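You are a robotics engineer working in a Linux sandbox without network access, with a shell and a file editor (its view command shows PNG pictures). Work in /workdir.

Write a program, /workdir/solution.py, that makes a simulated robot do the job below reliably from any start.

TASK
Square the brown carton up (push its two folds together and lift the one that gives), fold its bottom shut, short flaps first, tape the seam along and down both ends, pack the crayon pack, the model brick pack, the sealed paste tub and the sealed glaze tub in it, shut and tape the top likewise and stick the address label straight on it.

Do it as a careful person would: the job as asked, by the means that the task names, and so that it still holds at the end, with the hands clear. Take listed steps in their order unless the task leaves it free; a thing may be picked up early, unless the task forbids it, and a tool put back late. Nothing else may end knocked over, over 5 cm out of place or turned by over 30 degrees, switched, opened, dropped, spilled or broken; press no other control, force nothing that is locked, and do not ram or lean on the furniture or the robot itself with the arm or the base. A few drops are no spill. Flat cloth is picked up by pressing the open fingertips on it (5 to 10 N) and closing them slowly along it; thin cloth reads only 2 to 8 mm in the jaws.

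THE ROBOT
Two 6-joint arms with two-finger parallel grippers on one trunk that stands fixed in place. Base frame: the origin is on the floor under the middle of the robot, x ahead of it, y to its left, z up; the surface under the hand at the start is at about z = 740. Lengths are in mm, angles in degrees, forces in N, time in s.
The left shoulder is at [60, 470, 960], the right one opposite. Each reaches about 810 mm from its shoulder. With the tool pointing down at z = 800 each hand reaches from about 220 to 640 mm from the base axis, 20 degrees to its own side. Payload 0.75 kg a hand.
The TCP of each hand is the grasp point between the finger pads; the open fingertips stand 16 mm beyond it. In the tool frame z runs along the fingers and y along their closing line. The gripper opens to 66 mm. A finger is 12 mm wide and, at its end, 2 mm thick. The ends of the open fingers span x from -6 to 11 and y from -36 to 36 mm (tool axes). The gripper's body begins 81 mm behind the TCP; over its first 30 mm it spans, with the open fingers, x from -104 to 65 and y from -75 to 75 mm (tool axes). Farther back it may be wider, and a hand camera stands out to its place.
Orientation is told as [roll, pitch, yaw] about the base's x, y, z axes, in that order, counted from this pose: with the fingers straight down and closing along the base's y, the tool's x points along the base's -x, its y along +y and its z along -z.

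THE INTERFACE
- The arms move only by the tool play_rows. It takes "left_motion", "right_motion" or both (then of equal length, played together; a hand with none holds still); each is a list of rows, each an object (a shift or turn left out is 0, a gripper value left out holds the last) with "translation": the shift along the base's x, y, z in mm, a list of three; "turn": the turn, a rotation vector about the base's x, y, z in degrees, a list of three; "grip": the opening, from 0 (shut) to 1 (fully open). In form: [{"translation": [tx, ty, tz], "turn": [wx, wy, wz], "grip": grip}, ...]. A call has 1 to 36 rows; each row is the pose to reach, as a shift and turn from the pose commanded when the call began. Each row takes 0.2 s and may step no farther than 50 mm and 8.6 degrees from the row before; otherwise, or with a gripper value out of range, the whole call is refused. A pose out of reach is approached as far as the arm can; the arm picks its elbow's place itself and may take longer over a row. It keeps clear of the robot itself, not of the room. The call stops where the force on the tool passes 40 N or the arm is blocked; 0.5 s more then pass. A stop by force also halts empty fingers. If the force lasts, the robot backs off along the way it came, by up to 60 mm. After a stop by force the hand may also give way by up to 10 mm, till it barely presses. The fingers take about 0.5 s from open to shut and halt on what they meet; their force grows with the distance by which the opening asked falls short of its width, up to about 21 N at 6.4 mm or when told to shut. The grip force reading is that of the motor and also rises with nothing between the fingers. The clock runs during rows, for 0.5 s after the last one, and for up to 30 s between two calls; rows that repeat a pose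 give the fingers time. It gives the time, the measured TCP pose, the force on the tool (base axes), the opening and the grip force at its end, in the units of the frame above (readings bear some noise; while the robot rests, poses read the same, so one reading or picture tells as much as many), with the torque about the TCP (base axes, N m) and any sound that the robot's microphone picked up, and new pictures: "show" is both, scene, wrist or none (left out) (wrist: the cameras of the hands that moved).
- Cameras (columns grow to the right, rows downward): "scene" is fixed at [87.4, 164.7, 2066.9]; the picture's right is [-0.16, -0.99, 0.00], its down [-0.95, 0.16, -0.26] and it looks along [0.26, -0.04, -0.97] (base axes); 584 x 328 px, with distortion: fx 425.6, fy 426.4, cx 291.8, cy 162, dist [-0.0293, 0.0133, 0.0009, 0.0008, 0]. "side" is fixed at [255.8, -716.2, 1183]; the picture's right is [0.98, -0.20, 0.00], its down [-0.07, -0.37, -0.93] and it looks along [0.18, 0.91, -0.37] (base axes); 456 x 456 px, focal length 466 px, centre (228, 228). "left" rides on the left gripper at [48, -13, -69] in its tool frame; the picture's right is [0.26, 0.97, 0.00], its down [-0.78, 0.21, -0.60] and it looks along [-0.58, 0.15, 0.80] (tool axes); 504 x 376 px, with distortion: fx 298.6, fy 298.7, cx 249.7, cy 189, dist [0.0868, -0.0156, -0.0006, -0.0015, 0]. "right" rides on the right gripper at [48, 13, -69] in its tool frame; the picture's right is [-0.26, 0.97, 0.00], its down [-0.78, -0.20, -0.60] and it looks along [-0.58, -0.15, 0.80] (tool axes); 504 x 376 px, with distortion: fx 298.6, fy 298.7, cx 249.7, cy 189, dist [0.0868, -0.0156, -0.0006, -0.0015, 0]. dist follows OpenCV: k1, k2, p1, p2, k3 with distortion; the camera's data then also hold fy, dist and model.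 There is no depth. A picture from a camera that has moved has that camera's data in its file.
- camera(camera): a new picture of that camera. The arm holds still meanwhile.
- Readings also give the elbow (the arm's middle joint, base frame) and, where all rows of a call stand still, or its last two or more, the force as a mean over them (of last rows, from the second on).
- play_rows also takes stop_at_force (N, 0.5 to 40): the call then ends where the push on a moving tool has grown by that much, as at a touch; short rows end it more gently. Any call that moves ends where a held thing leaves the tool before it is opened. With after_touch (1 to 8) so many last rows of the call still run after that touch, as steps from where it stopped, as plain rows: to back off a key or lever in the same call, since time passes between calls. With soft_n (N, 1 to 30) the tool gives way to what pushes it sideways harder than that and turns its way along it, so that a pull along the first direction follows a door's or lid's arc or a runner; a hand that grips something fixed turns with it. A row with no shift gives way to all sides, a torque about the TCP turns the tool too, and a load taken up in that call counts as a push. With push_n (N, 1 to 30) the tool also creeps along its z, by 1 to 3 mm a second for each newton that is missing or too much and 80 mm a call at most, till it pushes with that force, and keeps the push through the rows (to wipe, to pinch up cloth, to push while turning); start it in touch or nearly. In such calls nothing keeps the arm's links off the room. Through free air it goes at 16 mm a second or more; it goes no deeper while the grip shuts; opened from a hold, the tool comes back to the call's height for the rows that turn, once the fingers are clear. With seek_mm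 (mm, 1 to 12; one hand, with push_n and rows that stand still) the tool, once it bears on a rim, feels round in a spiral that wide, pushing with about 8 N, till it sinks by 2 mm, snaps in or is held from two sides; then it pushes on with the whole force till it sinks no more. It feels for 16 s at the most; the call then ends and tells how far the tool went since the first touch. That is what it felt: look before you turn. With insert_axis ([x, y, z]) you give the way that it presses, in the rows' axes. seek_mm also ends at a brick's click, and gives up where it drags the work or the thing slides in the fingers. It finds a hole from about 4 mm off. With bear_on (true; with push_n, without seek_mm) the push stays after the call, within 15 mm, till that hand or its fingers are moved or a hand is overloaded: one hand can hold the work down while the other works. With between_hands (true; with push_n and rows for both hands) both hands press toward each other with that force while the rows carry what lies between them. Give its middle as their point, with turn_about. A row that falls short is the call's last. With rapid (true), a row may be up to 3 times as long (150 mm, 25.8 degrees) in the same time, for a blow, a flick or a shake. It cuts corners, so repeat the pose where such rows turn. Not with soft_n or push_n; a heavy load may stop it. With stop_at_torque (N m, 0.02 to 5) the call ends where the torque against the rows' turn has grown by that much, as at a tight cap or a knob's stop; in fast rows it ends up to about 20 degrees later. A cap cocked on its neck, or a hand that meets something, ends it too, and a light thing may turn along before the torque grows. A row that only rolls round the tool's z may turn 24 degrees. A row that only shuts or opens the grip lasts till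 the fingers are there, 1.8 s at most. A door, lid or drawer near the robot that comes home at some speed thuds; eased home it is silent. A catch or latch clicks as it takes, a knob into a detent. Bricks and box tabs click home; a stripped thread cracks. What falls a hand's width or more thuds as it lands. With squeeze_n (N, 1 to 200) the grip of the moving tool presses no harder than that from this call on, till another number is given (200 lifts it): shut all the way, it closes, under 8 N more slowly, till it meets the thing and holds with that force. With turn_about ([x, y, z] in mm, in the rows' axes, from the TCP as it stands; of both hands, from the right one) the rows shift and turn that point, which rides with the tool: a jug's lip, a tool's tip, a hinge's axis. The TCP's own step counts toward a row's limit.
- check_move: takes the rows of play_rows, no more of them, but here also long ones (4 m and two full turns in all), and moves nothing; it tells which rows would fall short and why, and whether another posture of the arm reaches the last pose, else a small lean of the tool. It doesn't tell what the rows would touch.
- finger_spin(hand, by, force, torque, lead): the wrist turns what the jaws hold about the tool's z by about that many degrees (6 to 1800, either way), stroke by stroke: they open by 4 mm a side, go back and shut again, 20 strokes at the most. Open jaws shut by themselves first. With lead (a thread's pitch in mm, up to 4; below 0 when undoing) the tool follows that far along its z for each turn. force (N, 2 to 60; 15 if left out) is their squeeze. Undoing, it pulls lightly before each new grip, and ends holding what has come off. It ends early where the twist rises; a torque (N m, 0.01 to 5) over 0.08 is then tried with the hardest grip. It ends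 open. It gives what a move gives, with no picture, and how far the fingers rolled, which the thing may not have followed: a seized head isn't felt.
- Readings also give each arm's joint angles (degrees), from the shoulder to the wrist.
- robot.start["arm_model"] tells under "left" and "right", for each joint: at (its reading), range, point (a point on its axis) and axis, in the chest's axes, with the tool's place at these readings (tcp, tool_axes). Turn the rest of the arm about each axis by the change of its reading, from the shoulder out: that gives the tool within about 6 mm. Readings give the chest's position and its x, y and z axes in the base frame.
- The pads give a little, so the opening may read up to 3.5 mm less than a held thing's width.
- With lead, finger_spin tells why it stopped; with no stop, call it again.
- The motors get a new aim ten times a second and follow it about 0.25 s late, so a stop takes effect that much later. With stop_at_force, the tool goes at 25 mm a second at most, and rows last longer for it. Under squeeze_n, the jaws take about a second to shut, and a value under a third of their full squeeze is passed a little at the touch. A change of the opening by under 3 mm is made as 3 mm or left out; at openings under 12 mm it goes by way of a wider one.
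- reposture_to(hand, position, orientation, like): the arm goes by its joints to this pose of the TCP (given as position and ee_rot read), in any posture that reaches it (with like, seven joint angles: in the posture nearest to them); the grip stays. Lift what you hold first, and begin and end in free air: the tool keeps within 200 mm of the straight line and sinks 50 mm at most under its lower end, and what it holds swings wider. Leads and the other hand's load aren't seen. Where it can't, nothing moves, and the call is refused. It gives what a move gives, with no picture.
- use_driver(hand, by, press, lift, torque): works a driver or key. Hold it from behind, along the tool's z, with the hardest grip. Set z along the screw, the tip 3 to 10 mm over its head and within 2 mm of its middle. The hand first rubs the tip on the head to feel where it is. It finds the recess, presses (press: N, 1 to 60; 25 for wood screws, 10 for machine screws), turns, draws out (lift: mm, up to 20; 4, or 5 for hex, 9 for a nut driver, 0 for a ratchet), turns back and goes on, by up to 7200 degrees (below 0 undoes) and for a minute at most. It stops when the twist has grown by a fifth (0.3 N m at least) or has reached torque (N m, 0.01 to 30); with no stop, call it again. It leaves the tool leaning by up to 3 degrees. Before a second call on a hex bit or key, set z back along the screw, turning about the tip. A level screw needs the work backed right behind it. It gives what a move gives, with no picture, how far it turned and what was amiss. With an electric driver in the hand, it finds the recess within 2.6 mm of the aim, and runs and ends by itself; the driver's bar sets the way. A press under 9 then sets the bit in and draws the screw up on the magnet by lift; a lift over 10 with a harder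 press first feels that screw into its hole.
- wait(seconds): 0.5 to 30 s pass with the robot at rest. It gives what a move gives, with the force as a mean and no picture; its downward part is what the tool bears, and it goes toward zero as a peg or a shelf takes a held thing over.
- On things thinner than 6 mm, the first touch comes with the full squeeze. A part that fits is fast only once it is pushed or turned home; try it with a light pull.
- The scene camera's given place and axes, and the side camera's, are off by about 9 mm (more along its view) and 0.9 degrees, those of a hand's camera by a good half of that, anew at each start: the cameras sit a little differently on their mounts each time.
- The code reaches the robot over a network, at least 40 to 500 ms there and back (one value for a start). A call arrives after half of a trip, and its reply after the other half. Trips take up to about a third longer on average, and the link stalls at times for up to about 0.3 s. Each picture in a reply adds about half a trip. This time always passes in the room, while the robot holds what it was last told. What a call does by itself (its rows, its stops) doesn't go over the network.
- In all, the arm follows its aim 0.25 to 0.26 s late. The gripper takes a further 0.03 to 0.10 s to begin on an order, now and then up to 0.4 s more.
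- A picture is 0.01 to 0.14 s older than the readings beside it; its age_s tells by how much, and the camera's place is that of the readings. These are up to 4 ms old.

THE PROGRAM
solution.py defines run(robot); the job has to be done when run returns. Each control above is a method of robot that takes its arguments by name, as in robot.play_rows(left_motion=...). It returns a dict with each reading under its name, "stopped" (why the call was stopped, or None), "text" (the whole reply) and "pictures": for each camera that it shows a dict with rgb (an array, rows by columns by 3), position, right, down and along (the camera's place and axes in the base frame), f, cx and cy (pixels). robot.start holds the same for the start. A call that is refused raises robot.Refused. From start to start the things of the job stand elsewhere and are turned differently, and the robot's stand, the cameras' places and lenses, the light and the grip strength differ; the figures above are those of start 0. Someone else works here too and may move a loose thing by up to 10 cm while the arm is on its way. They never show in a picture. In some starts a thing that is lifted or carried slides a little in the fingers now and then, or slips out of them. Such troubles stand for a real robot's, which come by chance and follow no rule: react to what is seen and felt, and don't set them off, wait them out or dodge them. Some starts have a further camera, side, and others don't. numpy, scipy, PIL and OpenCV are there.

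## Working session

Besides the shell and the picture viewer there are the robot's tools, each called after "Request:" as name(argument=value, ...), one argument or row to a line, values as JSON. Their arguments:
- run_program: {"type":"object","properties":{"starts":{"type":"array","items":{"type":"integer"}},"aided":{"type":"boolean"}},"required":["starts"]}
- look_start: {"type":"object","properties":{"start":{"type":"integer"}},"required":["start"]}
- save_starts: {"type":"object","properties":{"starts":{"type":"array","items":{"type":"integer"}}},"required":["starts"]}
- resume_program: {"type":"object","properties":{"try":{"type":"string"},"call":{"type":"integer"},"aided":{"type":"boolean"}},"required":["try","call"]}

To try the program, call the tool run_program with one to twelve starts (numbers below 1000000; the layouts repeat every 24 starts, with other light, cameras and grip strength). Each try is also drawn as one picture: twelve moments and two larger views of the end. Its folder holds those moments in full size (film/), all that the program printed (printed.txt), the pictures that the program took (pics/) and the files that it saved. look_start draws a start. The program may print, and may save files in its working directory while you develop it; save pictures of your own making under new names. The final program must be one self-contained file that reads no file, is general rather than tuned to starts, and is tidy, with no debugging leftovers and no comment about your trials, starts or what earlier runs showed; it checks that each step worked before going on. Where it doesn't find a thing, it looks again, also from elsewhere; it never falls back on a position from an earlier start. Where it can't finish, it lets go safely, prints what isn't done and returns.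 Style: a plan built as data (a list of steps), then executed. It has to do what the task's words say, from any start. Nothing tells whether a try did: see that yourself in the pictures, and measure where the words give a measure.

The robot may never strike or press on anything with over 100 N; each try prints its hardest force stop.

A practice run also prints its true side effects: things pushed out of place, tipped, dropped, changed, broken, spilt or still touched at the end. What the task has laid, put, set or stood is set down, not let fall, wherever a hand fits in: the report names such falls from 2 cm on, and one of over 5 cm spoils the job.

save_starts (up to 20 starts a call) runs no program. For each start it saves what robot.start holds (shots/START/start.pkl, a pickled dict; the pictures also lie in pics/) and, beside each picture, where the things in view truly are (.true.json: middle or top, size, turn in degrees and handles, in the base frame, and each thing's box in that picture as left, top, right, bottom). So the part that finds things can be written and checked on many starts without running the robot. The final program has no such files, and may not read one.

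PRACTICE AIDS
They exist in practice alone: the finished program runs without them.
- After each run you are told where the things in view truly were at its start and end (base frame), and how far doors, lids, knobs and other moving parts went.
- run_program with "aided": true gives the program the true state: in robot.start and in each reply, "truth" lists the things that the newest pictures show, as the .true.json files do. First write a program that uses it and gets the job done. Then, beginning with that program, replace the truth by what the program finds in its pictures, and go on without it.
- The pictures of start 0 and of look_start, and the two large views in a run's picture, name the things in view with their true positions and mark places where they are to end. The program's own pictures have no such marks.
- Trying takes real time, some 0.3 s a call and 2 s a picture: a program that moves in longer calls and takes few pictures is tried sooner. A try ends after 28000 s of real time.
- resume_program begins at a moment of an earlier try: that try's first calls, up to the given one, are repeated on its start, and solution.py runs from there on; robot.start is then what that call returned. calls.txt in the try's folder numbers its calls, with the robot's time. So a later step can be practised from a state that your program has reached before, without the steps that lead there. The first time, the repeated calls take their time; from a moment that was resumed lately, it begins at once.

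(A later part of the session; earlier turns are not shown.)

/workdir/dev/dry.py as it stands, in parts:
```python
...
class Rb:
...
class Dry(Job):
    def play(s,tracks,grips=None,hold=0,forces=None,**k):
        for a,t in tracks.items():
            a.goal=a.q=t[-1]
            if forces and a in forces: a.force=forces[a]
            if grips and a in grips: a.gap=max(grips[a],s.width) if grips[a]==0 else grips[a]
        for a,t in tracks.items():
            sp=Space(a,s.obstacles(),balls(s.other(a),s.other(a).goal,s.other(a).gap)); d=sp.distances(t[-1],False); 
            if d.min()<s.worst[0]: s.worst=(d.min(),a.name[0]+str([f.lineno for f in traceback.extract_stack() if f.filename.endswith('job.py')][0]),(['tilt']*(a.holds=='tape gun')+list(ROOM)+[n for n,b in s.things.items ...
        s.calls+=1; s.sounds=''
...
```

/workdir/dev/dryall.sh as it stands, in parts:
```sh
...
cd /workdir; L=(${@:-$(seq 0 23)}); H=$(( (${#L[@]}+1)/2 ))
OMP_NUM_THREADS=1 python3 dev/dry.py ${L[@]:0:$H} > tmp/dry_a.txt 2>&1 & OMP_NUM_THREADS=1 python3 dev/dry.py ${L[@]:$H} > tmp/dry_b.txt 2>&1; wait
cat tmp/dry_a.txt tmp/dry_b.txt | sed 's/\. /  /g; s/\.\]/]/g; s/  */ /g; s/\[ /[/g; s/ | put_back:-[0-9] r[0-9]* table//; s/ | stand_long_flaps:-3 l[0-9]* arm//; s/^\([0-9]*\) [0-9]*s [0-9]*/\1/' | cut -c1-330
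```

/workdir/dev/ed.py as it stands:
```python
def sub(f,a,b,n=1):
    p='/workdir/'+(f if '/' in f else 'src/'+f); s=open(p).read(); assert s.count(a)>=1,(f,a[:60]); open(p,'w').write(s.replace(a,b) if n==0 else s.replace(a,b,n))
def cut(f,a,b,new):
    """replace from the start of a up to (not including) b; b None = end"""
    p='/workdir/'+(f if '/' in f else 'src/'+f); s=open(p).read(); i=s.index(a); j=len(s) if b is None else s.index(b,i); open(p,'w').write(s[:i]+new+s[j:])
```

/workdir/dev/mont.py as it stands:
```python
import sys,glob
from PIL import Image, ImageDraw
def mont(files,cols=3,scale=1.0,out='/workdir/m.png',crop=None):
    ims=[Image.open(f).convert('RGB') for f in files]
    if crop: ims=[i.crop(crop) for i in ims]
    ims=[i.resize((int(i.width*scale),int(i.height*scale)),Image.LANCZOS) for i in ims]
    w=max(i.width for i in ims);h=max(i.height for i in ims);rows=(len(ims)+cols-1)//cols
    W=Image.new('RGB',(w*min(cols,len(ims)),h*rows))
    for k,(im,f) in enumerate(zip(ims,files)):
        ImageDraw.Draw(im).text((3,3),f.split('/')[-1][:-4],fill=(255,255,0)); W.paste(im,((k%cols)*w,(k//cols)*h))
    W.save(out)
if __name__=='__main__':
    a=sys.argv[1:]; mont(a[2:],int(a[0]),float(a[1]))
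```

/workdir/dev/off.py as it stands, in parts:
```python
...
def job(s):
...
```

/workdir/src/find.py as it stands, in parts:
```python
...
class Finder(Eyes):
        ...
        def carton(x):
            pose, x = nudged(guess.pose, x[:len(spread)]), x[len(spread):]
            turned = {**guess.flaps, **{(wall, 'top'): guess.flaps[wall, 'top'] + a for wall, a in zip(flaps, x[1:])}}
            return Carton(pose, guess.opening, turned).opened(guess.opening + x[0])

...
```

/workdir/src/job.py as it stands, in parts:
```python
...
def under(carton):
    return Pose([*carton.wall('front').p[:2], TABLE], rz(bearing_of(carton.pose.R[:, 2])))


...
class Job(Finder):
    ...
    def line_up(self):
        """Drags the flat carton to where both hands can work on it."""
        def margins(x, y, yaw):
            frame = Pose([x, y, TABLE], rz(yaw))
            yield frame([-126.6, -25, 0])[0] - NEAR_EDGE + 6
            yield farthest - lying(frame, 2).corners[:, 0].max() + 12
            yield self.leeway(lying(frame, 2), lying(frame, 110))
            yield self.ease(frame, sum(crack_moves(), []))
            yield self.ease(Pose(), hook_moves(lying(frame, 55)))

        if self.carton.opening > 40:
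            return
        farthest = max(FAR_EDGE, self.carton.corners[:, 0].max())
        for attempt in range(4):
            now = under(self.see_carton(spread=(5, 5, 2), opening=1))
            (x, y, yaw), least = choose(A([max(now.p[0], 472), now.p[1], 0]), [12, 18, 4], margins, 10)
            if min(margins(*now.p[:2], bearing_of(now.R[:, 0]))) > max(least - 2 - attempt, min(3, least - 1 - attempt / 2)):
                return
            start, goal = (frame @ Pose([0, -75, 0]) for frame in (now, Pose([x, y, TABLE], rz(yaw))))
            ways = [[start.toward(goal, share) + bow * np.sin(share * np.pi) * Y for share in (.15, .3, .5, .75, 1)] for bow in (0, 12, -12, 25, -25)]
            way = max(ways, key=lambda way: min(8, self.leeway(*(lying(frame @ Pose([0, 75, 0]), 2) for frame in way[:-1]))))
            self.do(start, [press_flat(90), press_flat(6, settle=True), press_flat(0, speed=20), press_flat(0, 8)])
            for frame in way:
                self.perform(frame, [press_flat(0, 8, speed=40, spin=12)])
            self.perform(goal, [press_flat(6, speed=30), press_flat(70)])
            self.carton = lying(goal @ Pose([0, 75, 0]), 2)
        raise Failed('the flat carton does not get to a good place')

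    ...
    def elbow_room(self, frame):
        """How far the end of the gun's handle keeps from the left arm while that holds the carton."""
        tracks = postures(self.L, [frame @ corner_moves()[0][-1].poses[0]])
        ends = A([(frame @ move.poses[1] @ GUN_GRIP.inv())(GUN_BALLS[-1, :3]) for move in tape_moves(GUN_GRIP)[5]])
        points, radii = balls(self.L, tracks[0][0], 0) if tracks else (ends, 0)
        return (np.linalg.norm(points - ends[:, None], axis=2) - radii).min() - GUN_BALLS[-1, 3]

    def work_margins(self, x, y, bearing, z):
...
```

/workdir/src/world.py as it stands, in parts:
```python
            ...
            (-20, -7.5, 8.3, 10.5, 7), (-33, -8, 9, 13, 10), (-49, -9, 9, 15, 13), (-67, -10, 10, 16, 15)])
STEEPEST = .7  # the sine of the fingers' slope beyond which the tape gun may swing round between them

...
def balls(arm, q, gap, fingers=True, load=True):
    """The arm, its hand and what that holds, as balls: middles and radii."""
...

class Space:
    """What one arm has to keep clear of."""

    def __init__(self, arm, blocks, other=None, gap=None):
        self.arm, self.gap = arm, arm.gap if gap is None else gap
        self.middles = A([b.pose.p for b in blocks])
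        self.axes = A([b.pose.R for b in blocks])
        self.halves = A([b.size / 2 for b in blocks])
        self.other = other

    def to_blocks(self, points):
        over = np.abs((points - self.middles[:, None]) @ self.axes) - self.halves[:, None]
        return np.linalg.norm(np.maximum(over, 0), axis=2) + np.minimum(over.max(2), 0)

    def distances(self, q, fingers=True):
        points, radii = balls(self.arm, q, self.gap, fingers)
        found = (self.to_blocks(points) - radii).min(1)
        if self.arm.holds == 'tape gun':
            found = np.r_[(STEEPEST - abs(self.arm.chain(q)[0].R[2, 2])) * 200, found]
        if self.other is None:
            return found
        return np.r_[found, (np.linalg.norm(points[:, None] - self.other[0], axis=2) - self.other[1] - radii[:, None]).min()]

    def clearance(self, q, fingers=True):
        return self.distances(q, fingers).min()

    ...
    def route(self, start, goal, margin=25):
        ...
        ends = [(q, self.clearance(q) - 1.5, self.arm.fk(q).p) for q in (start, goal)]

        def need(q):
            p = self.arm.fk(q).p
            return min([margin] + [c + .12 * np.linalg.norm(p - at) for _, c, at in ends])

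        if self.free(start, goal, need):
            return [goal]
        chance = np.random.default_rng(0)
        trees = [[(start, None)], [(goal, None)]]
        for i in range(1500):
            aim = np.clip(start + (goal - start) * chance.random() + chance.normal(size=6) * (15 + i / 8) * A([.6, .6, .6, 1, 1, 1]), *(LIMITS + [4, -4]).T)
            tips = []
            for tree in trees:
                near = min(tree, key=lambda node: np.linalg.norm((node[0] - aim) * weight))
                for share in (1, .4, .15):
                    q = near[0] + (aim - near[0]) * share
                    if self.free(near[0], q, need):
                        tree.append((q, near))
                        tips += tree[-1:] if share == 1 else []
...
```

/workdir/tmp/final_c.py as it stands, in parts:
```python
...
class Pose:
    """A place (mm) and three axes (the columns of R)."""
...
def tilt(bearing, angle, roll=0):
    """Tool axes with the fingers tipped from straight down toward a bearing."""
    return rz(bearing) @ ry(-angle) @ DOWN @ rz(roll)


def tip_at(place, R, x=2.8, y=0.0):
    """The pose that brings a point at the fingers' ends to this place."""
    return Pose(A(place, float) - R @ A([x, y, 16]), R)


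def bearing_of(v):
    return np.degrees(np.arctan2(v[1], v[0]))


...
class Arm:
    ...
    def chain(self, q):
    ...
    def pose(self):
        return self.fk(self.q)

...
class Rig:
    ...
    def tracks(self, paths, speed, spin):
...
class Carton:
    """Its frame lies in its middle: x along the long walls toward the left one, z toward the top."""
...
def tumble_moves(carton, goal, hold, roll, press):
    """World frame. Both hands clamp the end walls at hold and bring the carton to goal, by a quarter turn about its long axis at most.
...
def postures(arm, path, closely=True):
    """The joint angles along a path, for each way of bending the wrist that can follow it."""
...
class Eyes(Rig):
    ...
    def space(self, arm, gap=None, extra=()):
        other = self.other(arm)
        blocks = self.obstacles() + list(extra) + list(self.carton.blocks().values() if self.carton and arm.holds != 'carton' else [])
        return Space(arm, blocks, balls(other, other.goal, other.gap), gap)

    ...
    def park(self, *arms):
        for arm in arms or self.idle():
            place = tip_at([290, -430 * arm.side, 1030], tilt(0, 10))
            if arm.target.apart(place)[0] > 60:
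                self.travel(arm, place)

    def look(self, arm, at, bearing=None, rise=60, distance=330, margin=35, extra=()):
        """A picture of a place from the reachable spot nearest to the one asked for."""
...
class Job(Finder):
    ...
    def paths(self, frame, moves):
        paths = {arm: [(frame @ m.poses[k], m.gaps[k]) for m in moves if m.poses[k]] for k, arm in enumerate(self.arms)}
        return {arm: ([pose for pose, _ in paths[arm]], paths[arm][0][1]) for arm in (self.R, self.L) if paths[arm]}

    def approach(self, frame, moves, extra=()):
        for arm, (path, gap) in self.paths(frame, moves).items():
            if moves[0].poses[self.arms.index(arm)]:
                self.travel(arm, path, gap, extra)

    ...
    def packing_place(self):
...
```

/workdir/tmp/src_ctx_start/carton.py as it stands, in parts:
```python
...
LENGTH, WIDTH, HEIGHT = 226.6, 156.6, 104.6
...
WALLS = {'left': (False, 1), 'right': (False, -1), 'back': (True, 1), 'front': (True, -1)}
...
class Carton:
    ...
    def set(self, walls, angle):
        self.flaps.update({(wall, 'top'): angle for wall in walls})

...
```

View /workdir/m.png

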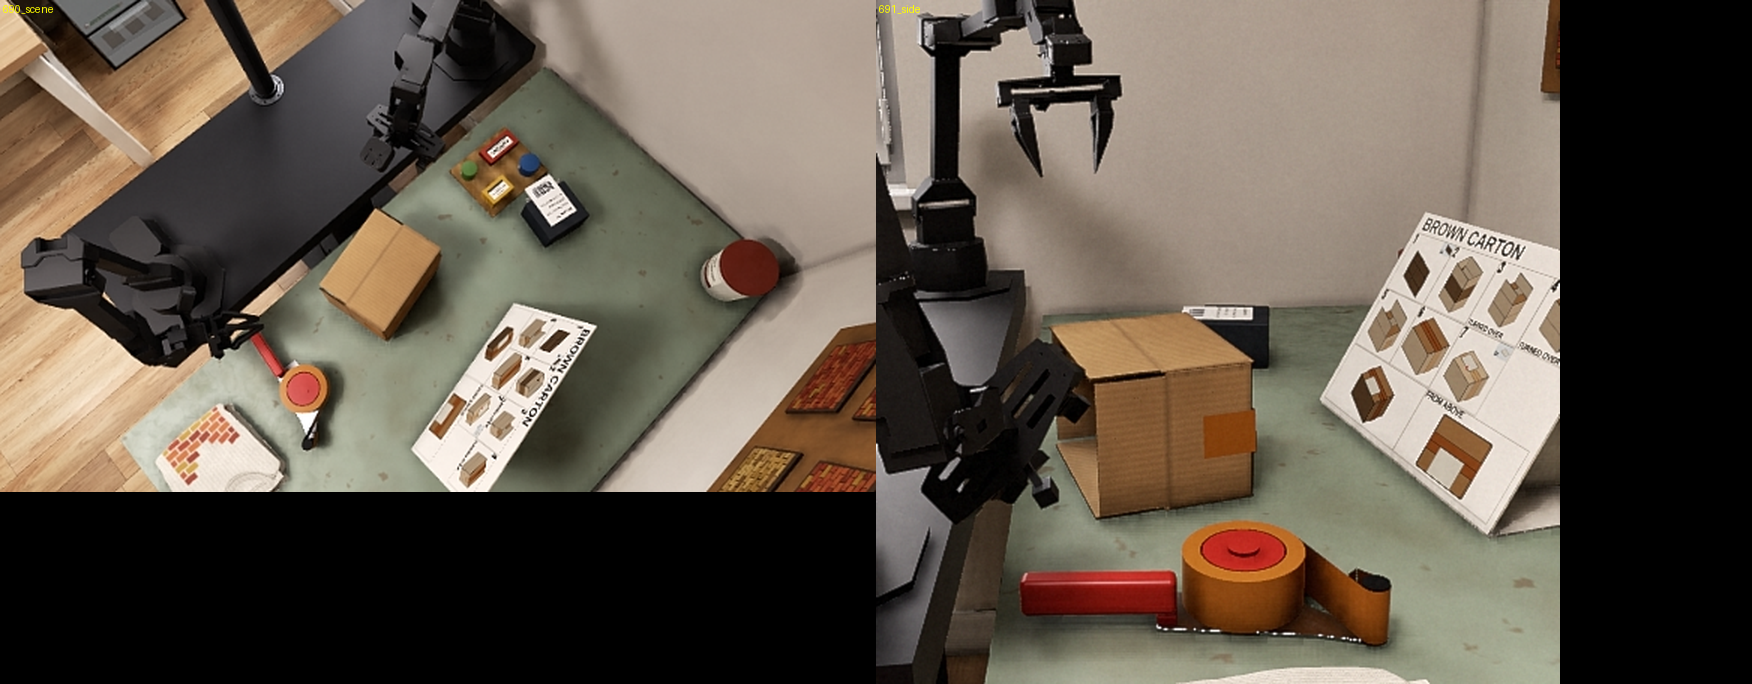

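```bash
cd /workdir; cat dev/off.py; cat dev/ed.py; grep -n "distances(" src/*.py; sed -n 305,345p src/job.py
```

```text
"""offline job on a layout"""
import sys; sys.path.insert(0,'/workdir/dev')
from viz import *
from job import *
LAY=pickle.load(open('/workdir/tmp/layouts.pkl','rb'))
FIX={1:(467,-354,0),5:(504,-345,12),8:(421,-406,5),16:(460,-303,10),17:(457,-385,0),18:(502,-379,5),20:(570,-390,0),23:(457,-385,0),19:(532,-407,-10)}
def job(s):
    class F: start=pickle.load(open(f'/workdir/shots/{s}/start.pkl','rb'))
    b=Job(F); l=LAY[s]; b.things={}
    for n,P in l['things'].items(): b.know(n,P)
    if s in FIX: x,y,a=FIX[s]; b.know('tape gun',Pose([x,y,769],rz(a))@Pose([105.5,-60.5,0]))
    if l['board']['centre'][0]: b.things['tray']=[Block(Pose(l['board']['centre'],rz(l['board']['yaw'])),[200,170,8])]
    b.carton=l['carton']
    r=pickle.load(open('/workdir/tmp/real_layouts.pkl','rb')).get(s)
    if r:
        for n,P in r['places'].items(): b.know(n,P)
        b.things['tray']=r['tray']; b.carton=r['carton']
        for a,e in zip(b.arms,r['errors']): a.error=e
    for a in b.arms: a.goal=a.q=a.ik(tip_at([290,-430*a.side,1030],tilt(0,10)))
    return b
def sub(f,a,b,n=1):
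    p='/workdir/'+(f if '/' in f else 'src/'+f); s=open(p).read(); assert s.count(a)>=1,(f,a[:60]); open(p,'w').write(s.replace(a,b) if n==0 else s.replace(a,b,n))
def cut(f,a,b,new):
    """replace from the start of a up to (not including) b; b None = end"""
    p='/workdir/'+(f if '/' in f else 'src/'+f); s=open(p).read(); i=s.index(a); j=len(s) if b is None else s.index(b,i); open(p,'w').write(s[:i]+new+s[j:])
src/eyes.py:84:        if self.space(arm, gap).distances(q)[-1] < 12 and other in self.idle():
src/world.py:37:    def distances(self, q, fingers=True):
src/world.py:47:        return self.distances(q, fingers).min()
        for _ in range(4):
            angles = self.carton.angles(SHORT)
            if angles.min() > 85:
                return
            if angles.min() < 48:
                self.do(self.carton.pose, short_moves(max(0, angles.min() - 10)))
                self.carton.set(SHORT, 68)
            else:
                self.do(self.carton.pose, crease_moves())
                self.carton.set(SHORT, 93)
            self.see_carton(WALLS)
        raise Failed('the short flaps do not stay down')

    def fold_long_flaps(self):
        """It ends with the left hand holding both down."""
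        carton = self.carton
        far, near = carton.angles(LONG) - 2
        self.do(carton.pose, each(long_moves(near), long_moves(far)))
        carton.set(WALLS, 90)
        self.perform(carton.pose, seam_moves()[0])
        if self.see_carton(LONG, (6, 6, 3)).angles(LONG).min() < 82:
            raise Failed('the long flaps do not stay down')
        self.carton.set(LONG, 90)
        if self.work_margin() < -1:
            raise Failed('the carton has moved out of good reach')

    def gun_path(self, gun, grip):
        """From where the hand is on the lying gun till that is lifted, as far as the wrist can follow."""
        return [pose for pose in tipping(gun, grip) if all(-173 < self.R.ik(pose + z * Z, WRIST_UP)[3] < -90 for z in (0, 100))]

    def fetch_gun(self):
        R = self.R
        path = self.gun_path(self.find('tape gun'), GUN_GRIP)

        def hand(height):
            return Pose((self.places['tape gun'] @ GUN_GRIP).p + height * Z, path[0].R)

        self.go(R, R.ik(hand(75), WRIST_UP), 56)
        self.settle(R)
        self.places['tape gun'] = self.confirm('tape gun', R)
        path = self.gun_path(self.places['tape gun'], GUN_GRIP)
```

```bash
cd /workdir; cp -r src tmp/src_final_c; python3 - <<'E'
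import sys; sys.path.insert(0,'dev')
from ed import *
sub('world.py',"STEEPEST = .7 ","BASE_RADIUS, BASE_TOP = 72, 30  # of the turret that an arm stands on; its top is told from the shoulder\nSTEEPEST = .7 ")
sub('world.py',"""        found = (self.to_blocks(points) - radii).min(1)
""","""        outer = points[:-4] - self.arm.shoulder
        to_base = np.linalg.norm([outer[:, 0], outer[:, 1], np.maximum(outer[:, 2] - BASE_TOP, 0)], axis=0) - BASE_RADIUS - radii[:-4]
        found = np.r_[(self.to_blocks(points) - radii).min(1), to_base.min()]
""")
sub('dev/dry.py',"for _ in b]+['arm'])","for _ in b]+['base','arm'])")
E
cat > tmp/t1016.py <<'E'
import sys; sys.path.insert(0,'/workdir/dev')
from dry import *
import world
b=off.job(8); b.robot=Rb(); b.calls=0; b.width=0; b.worst=(99,)
b.carton=Carton(Pose([393,-98,TABLE+WIDTH/2],rz(103)@rx(90))); b.carton.set(WALLS,90); b.taped=True
print(b.places['tape gun'].p)
goal=b.packing_place(); print(goal.p,bearing_of(goal.R[:,0]))
moves=tumble_moves(b.carton,goal@Pose(R=rx(180)),*TO_BOTTOM)
for arm,(path,gap) in b.paths(Pose(),moves).items():
    for t in postures(arm,path):
        print(arm.name,t[0].round(),t[-1].round(),'room %.0f'%min(map(room,t)),'base',min(b.space(arm,gap).distances(q)[-2] for q in t).round())
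for R in (-100,72):
  world.BASE_RADIUS=R
  b.R.goal=b.R.q=b.R.ik(tip_at([290,-430,1030],tilt(0,10)))
  b.look(b.R,b.carton.pose.p)
  sw=b.swing
  def swing(g,**k):
    for a,q in g.items():
        world.BASE_RADIUS=72
        print(R,a.name,a.goal.round(),q.round(),min(b.space(a).distances(a.goal+(q-a.goal)*u)[-2] for u in np.linspace(0,1,30)).round())
        world.BASE_RADIUS=R
    sw(g,**k)
  b.swing=swing
  b.approach(Pose(),moves); b.swing=sw; b.park()
E
python3 tmp/t1016.py
```

```text
[ 516.7 -474.   769. ]
[363.9   2.6 792.3] 93.73648948986028
right [  0.  36. 128. -94. -89. -47.] [ 17.  40. 106. -84. -79.  62.] room 16 base 139.0
left [ 58.  34. 132.  -7. -74. -63.] [ 17.  36. 117. -74. -76.  51.] room 29 base 149.0
-100 right [ 47.   2.  91.   2.  81. -13.] [-13.   3. 109. -41. -46.  19.] 168.0
-100 right [-13.   3. 109. -41. -46.  19.] [ -17.   27.  141. -108.  -94.  -48.] 60.0
-100 right [ -17.   27.  141. -108.  -94.  -48.] [  0.  36. 128. -94. -89. -47.] 60.0
-100 left [  9. -31. 121.   2.  78.   9.] [ 58.  34. 132.  -7. -74. -63.] 123.0
72 right [ 47.   2.  91.   2.  81. -13.] [-13.   3. 109. -41. -46.  19.] 168.0
72 right [-13.   3. 109. -41. -46.  19.] [ -17.   27.  141. -108.  -94.  -48.] 60.0
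72 right [ -17.   27.  141. -108.  -94.  -48.] [  0.  36. 128. -94. -89. -47.] 60.0
72 left [  9. -31. 121.   2.  78.   9.] [ 58.  34. 132.  -7. -74. -63.] 123.0
```

```bash
cd /workdir; cp tmp/src_final_c/world.py src/world.py; python3 - <<'E'
import sys; sys.path.insert(0,'dev')
from ed import *
sub('world.py',"STEEPEST = .7 ","TURRET = A([-90, -30, 30])[:, None] * Z, 72  # what an arm stands on, as balls from its shoulder\nCHANCE = np.random.default_rng(0)\nSTEEPEST = .7 ")
sub('world.py',"""class Space:
""","""def between(points, radii, others, their_radii):
    return (np.linalg.norm(points[:, None] - others, axis=2) - their_radii - radii[:, None]).min()


class Space:
""")
cut('world.py',"        found = (self.to_blocks(points) - radii).min(1)\n","    def clearance(self, q","""        hand, upper_arm = (points[:-10], radii[:-10]), (points[-4:], radii[-4:])
        own = min(between(*hand, *upper_arm), between(*hand, self.arm.shoulder + TURRET[0], TURRET[1]))
        found = np.r_[(self.to_blocks(points) - radii).min(1), own]
        if self.arm.holds == 'tape gun':
            found = np.r_[(STEEPEST - abs(self.arm.chain(q)[0].R[2, 2])) * 200, found]
        return np.r_[found, between(points, radii, *self.other)] if self.other else found

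""")
sub('world.py',"        chance = np.random.default_rng(0)\n","")
sub('world.py',"chance.random() + chance.normal","CHANCE.random() + CHANCE.normal")
sub('job.py',"""        points, radii = balls(self.L, tracks[0][0], 0) if tracks else (ends, 0)
        return (np.linalg.norm(points - ends[:, None], axis=2) - radii).min() - GUN_BALLS[-1, 3]
""","""        return between(ends, GUN_BALLS[-1:, 3], *(balls(self.L, tracks[0][0], 0) if tracks else (ends, 0)))
""")
E
sed -i 's/^for R in (-100,72):/for R in (-100,72):\n  world.TURRET=(world.TURRET[0],R)/' tmp/t1016.py; python3 tmp/t1016.py; sed -n 25,56p src/world.py
(time dev/dryall.sh > tmp/dryall.txt 2>&1) > tmp/dryall_time.txt 2>&1 &
```

```text
[ 516.7 -474.   769. ]
[363.9   2.6 792.3] 93.73648948986028
right [  0.  36. 128. -94. -89. -47.] [ 17.  40. 106. -84. -79.  62.] room 16 base 140.0
left [ 58.  34. 132.  -7. -74. -63.] [ 17.  36. 117. -74. -76.  51.] room 29 base 178.0
-100 right [ 47.   2.  91.   2.  81. -13.] [-13.   3. 109. -41. -46.  19.] 265.0
-100 right [-13.   3. 109. -41. -46.  19.] [ -17.   27.  141. -108.  -94.  -48.] 99.0
-100 right [ -17.   27.  141. -108.  -94.  -48.] [  0.  36. 128. -94. -89. -47.] 99.0
-100 left [  9. -31. 121.   2.  78.   9.] [ 58.  34. 132.  -7. -74. -63.] 182.0
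72 right [ 47.   2.  91.   2.  81. -13.] [  -6.   14.  137. -119. -101.  -56.] 65.0
72 right [  -6.   14.  137. -119. -101.  -56.] [  0.  36. 128. -94. -89. -47.] 65.0
72 left [  9. -31. 121.   2.  78.   9.] [ 58.  34. 132.  -7. -74. -63.] 123.0
def between(points, radii, others, their_radii):
    return (np.linalg.norm(points[:, None] - others, axis=2) - their_radii - radii[:, None]).min()


class Space:
    """What one arm has to keep clear of."""

    def __init__(self, arm, blocks, other=None, gap=None):
        self.arm, self.gap = arm, arm.gap if gap is None else gap
        self.middles = A([b.pose.p for b in blocks])
        self.axes = A([b.pose.R for b in blocks])
        self.halves = A([b.size / 2 for b in blocks])
        self.other = other

    def to_blocks(self, points):
        over = np.abs((points - self.middles[:, None]) @ self.axes) - self.halves[:, None]
        return np.linalg.norm(np.maximum(over, 0), axis=2) + np.minimum(over.max(2), 0)

    def distances(self, q, fingers=True):
        points, radii = balls(self.arm, q, self.gap, fingers)
        hand, upper_arm = (points[:-10], radii[:-10]), (points[-4:], radii[-4:])
        own = min(between(*hand, *upper_arm), between(*hand, self.arm.shoulder + TURRET[0], TURRET[1]))
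        found = np.r_[(self.to_blocks(points) - radii).min(1), own]
        if self.arm.holds == 'tape gun':
            found = np.r_[(STEEPEST - abs(self.arm.chain(q)[0].R[2, 2])) * 200, found]
        return np.r_[found, between(points, radii, *self.other)] if self.other else found

    def clearance(self, q, fingers=True):
        return self.distances(q, fingers).min()

    def clearance_of(self, pose, gap):
        """That of the fingers alone, at this pose of the hand."""
```

```bash
cd /workdir; cat dev/proof.py; python3 dev/proof.py 130_; cat runs/130_start101[34578]/printed.txt
```

```text
"""montage of the tape-check pictures and the last label picture of some tries"""
import sys,glob,os; sys.path.insert(0,'/workdir/dev')
from PIL import Image, ImageDraw
rows=[]
for run in sorted(sum((glob.glob('/workdir/runs/%s*'%r) for r in sys.argv[1:]),[])):
    fs=sorted(glob.glob(run+'/pics/*.png'),key=lambda f:int(os.path.basename(f).split('_')[0])); k=''.join(f.split('_')[-1][0] for f in fs)
    import json,numpy as np
    pos=lambda f:np.array(json.load(open(f[:-4]+'.json'))['position'])
    hits=[i for i in range(30,len(k)-5) if k[i:i+3]=='slr' and k[i+3]!='s' and max(pos(fs[i+1])[2],pos(fs[i+2])[2])<1140 and abs(pos(fs[i+1])[1]+120)<400]
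    pick=[fs[j] for i in (hits[:1]+hits[-1:] if len(hits)<3 else hits[-2:]) for j in(i+1,i+2)]+[fs[-1]]
    print(run[-9:],len(hits),[os.path.basename(f)[:-4] for f in pick]); rows.append((run[-9:],pick))
w,h=302,226; W=Image.new('RGB',(w*5,h*len(rows)))
for r,(n,p) in enumerate(rows):
    for c,f in enumerate(p): W.paste(Image.open(f).convert('RGB').rotate(180).resize((w,h),Image.LANCZOS),(c*w,r*h))
    ImageDraw.Draw(W).text((3,r*h+3),n,fill=(255,255,0))
W.save('/workdir/m.png')
start1013 2 ['481_left', '484_right', '1049_left', '1052_right', '1135_right']
start1014 2 ['482_left', '485_right', '1050_left', '1053_right', '1136_right']
start1015 2 ['474_left', '477_right', '1046_left', '1049_right', '1132_right']
start1016 1 ['540_left', '543_right', '540_left', '543_right', '674_scene']
start1017 2 ['592_left', '595_right', '1159_left', '1162_right', '1245_right']
start1018 2 ['485_left', '488_right', '1060_left', '1063_right', '1146_right']
The carton is packed, taped and labelled.
The carton is packed, taped and labelled.
The carton is packed, taped and labelled.
line_up: the flat carton does not get to a good place
The carton is packed, taped and labelled.
The carton is packed, taped and labelled.
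```

View /workdir/m.png

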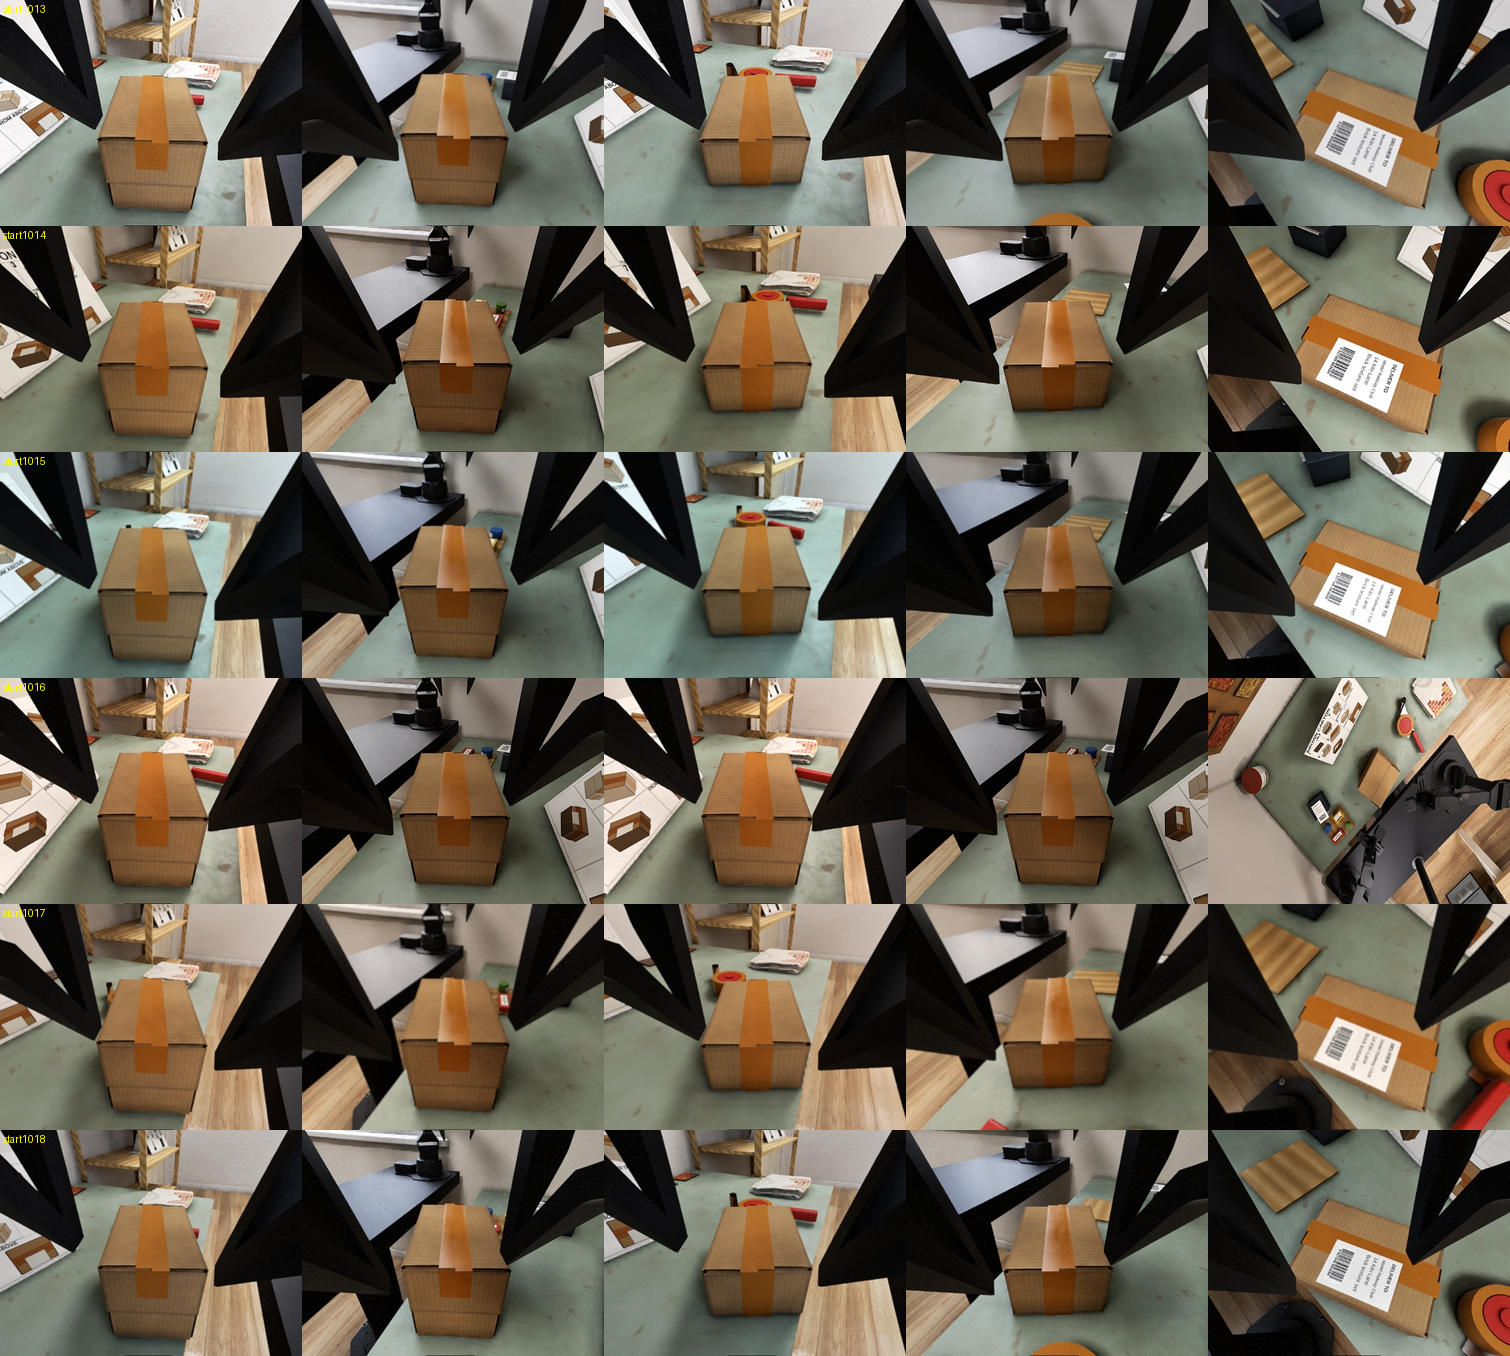

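```bash
cd /workdir; ls runs/130_start1017/pics/*scene.png | sed 's/.*\///' | sort -n | head -16 | tr '\n' ' '; F=$(ls runs/130_start1017/pics/*scene.png | awk -F/ '{print $NF" "$0}' | sort -n | head -12 | cut -d' ' -f2); python3 dev/mont.py 3 1 $F
```

```text
000_scene.png 009_scene.png 092_scene.png 093_scene.png 094_scene.png 109_scene.png 137_scene.png 164_scene.png 193_scene.png 224_scene.png 231_scene.png 260_scene.png 279_scene.png 312_scene.png 334_scene.png 364_scene.png 
```

View /workdir/m.png

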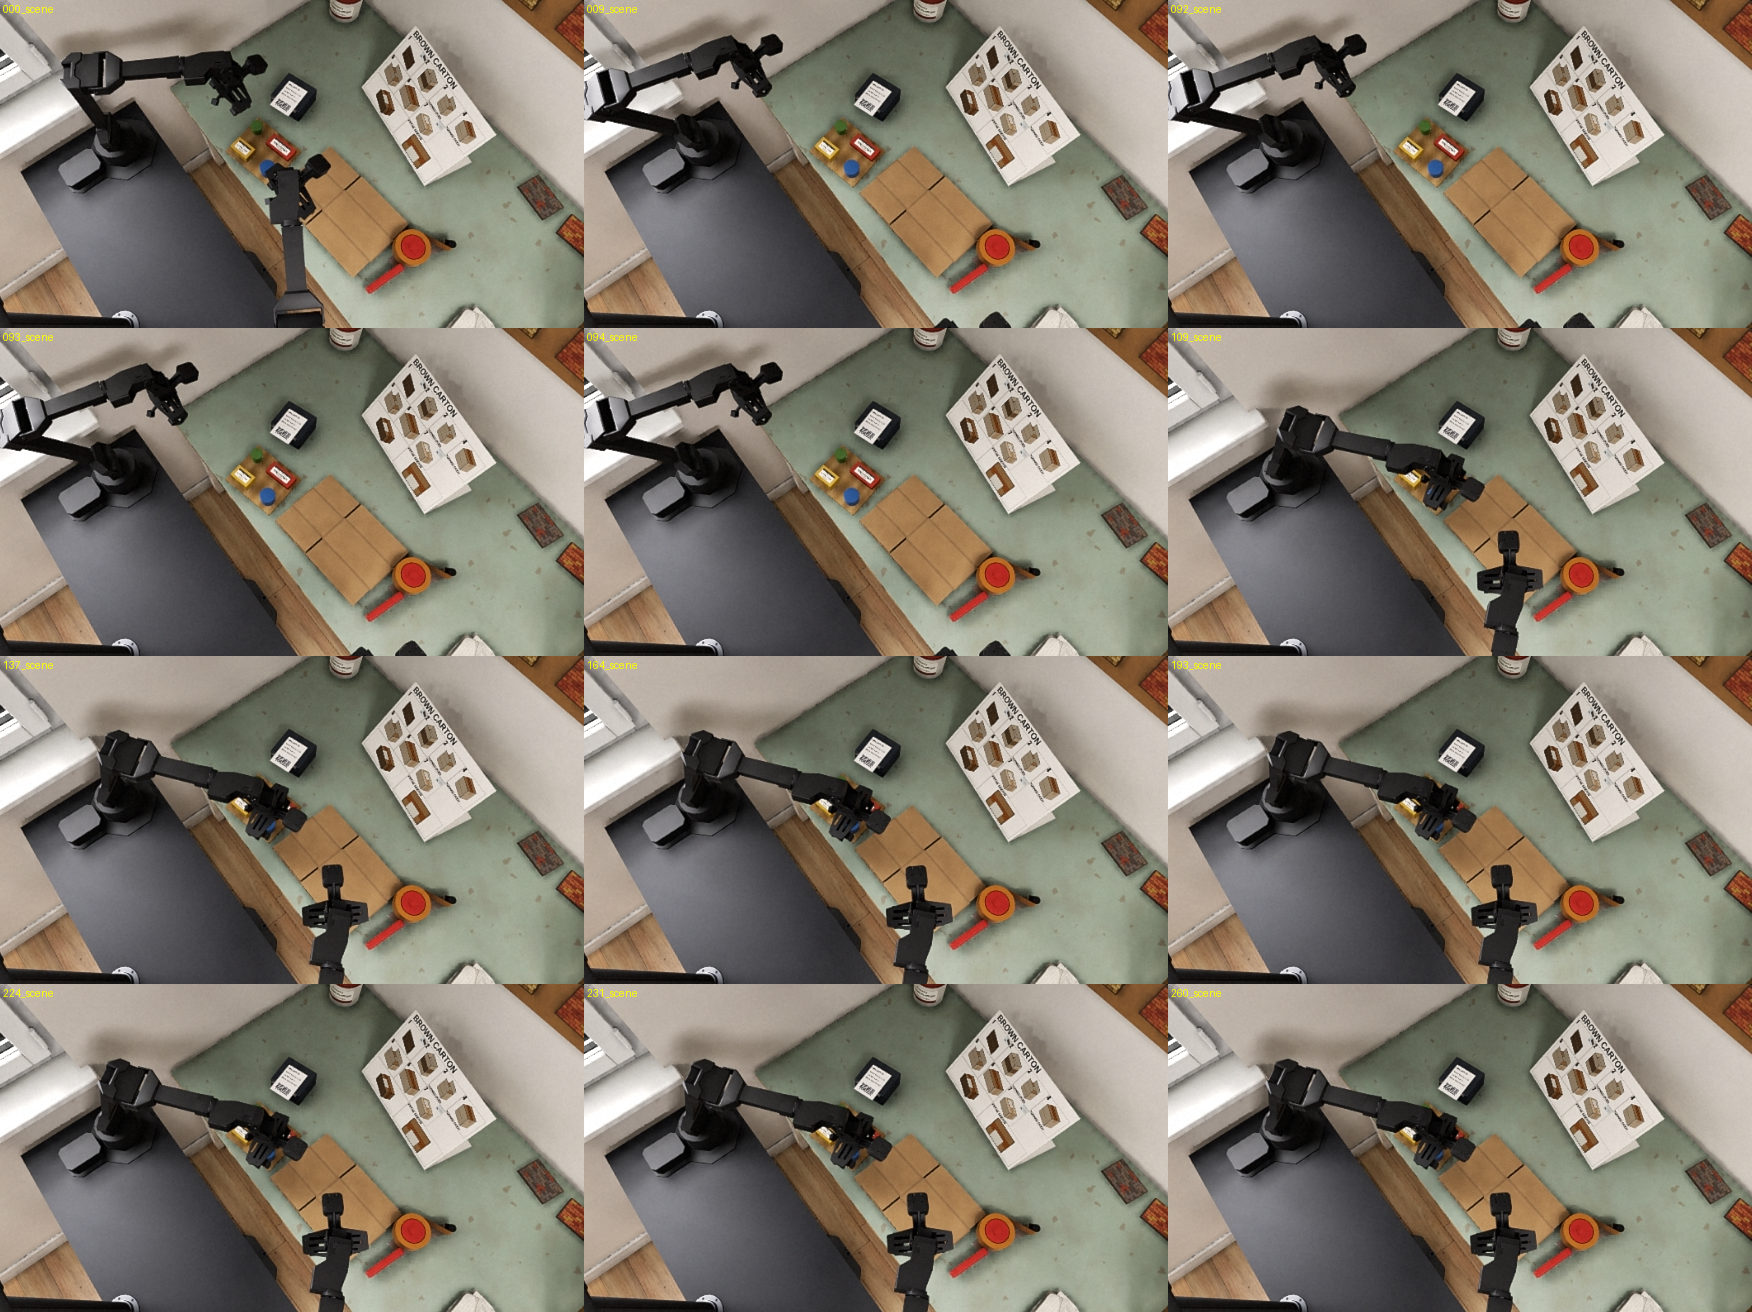

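```bash
cd /workdir; python3 - <<'E'
import sys; sys.path.insert(0,'dev')
from ed import *
sub('job.py',"""        for attempt in range(4):
            now = under(""","""        for attempt in range(6):
            now = under(""")
E
sleep 560; cat tmp/dry_a.txt tmp/dry_b.txt | wc -l
```

```text
17
```

```bash
cd /workdir; while pgrep -f dev/dry.py >/dev/null; do sleep 5; done; sleep 1; cat tmp/dryall.txt | cut -c1-260; cat tmp/dryall_time.txt
```

```text
0 [483 29 -1] 7 | [483 29 0] 7 | [421 -56] 10 | [412 -123 113] 8 | put_back:-59 r404 tilt | [363 3 93] 8 | [354 12 90] 12 | [424 -114 114] 5
1 [483 -35 -1] 7 | [483 -35 0] 7 | [422 -61] 12 | [408 -121 113] 8 | put_back:-59 r404 tilt | [362 8 91] 10 | [356 9 92] 12 | [418 -125 112] 6
2 [491 -50 0] 7 | [420 -58] 11 | [408 -121 113] 8 | put_back:-58 r404 tilt | [359 8 92] 10 | [354 9 91] 12 | [418 -125 112] 6
3 [497 -34 0] 7 | [421 -63] 11 | [404 -120 113] 8 | put_back:-58 r404 tilt | [359 -2 93] 9 | [418 -125 112] 6
4 [488 -51 0] 7 | [421 -56] 10 | [412 -124 113] 8 | put_back:-58 r404 tilt | [355 -1 91] 8 | [418 -125 112] 6
5 [484 -14 -0] 7 | [484 -14 0] 7 | [423 -55] 8 | [414 -127 112] 7 | put_back:-58 r404 tilt | [354 10 89] 11 | [354 10 89] 12 | [418 -125 112] 6 | peel_label:1 l592 bench
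6 [483 -27 0] 7 | [423 -57] 10 | [414 -122 113] 8 | put_back:-58 r404 tilt | [359 4 93] 9 | [418 -125 112] 6
7 [483 3 -0] 7 | [483 3 0] 7 | [425 -56] 8 | [411 -126 112] 7 | put_back:-58 r404 tilt | [363 5 92] 8 | [363 6 92] 8 | [418 -125 112] 6
8 [484 -22 -2] 7 | [483 -22 -1] 7 | [420 -58] 12 | [403 -120 113] 8 | put_back:-58 r404 tilt | [369 -1 94] 7 | [356 9 91] 12 | [418 -125 112] 6 | peel_label:-2 l592 base
9 [491 -7 2] 2 | [492 -8 1] 3 | [422 -61] 10 | [412 -125 113] 8 | put_back:-58 r404 tilt | [361 -12 95] 4 | [418 -125 112] 6
10 [505 -10 -2] 7 | [504 -10 -0] 7 | [422 -55] 10 | [412 -122 113] 8 | put_back:-58 r404 tilt | [346 -5 97] 8 | [342 -2 97] 10 | [418 -125 112] 6
11 [483 -27 -0] 7 | [483 -27 0] 7 | [421 -56] 10 | [412 -124 113] 8 | put_back:-58 r404 tilt | [353 11 91] 12 | [354 12 90] 12 | [418 -125 112] 6
12 [478 11 -1] 4 | [479 13 -0] 4 | [421 -56] 10 | [412 -124 113] 8 | put_back:-59 r404 tilt | [366 5 91] 8 | [360 4 91] 9 | [418 -125 112] 6
13 [483 -23 -0] 7 | [483 -23 0] 7 | [426 -52] 8 | [414 -120 113] 7 | put_back:-58 r404 tilt | [351 2 93] 9 | [416 -128 112] 6 | peel_label:1 l592 bench
14 [482 -37 1] 7 | [483 -37 -0] 7 | [421 -56] 10 | [412 -124 113] 8 | put_back:-59 r404 tilt | [354 10 91] 11 | [354 12 90] 12 | [418 -125 112] 6
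15 [483 -35 0] 7 | [422 -57] 10 | [413 -126 113] 8 | put_back:-58 r404 tilt | [345 -6 96] 8 | [418 -125 112] 6
16 [482 38 0] 7 | [425 -56] 9 | [415 -115 113] 7 | put_back:-58 r404 tilt | [365 2 92] 8 | [352 9 91] 12 | [425 -114 114] 6 | peel_label:3 l592 base
17 [483 -2 -0] 7 | [483 -2 0] 7 | [422 -69] 12 | [412 -127 114] 8 | put_back:-58 r404 tilt | [361 12 90] 10 | [354 15 89] 12 | pack:-14 l552 tray | [418 -125 112] 6
18 [481 5 1] 7 | [481 5 0] 7 | [422 -58] 11 | [413 -126 114] 8 | put_back:-58 r404 tilt | [362 2 94] 8 | [347 6 93] 12 | [418 -125 112] 6
19 [485 -36 1] 7 | [485 -36 0] 7 | [421 -56] 10 | [412 -124 113] 8 | put_back:-59 r404 tilt | [350 7 91] 11 | [418 -125 112] 6
20 [483 -43 0] 7 | [421 -56] 10 | [412 -124 113] 8 | put_back:-58 r404 tilt | [354 12 90] 12 | [418 -125 112] 6
21 [485 -38 -1] 7 | [484 -38 -0] 7 | [421 -56] 10 | [412 -124 113] 8 | put_back:-59 r404 tilt | [354 12 90] 12 | [418 -125 112] 6
22 [483 -9 -0] 7 | [483 -9 0] 7 | [421 -56] 10 | [412 -124 113] 8 | put_back:-59 r404 tilt | [350 10 90] 12 | [354 12 90] 12 | [418 -125 112] 6
23 [483 -9 -0] 7 | [483 -9 0] 7 | [421 -56] 10 | [412 -124 113] 8 | put_back:-59 r404 tilt | [350 10 90] 12 | [354 12 90] 12 | [418 -125 112] 6

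real	14m0.899s
user	26m57.420s
sys	0m0.293s
```

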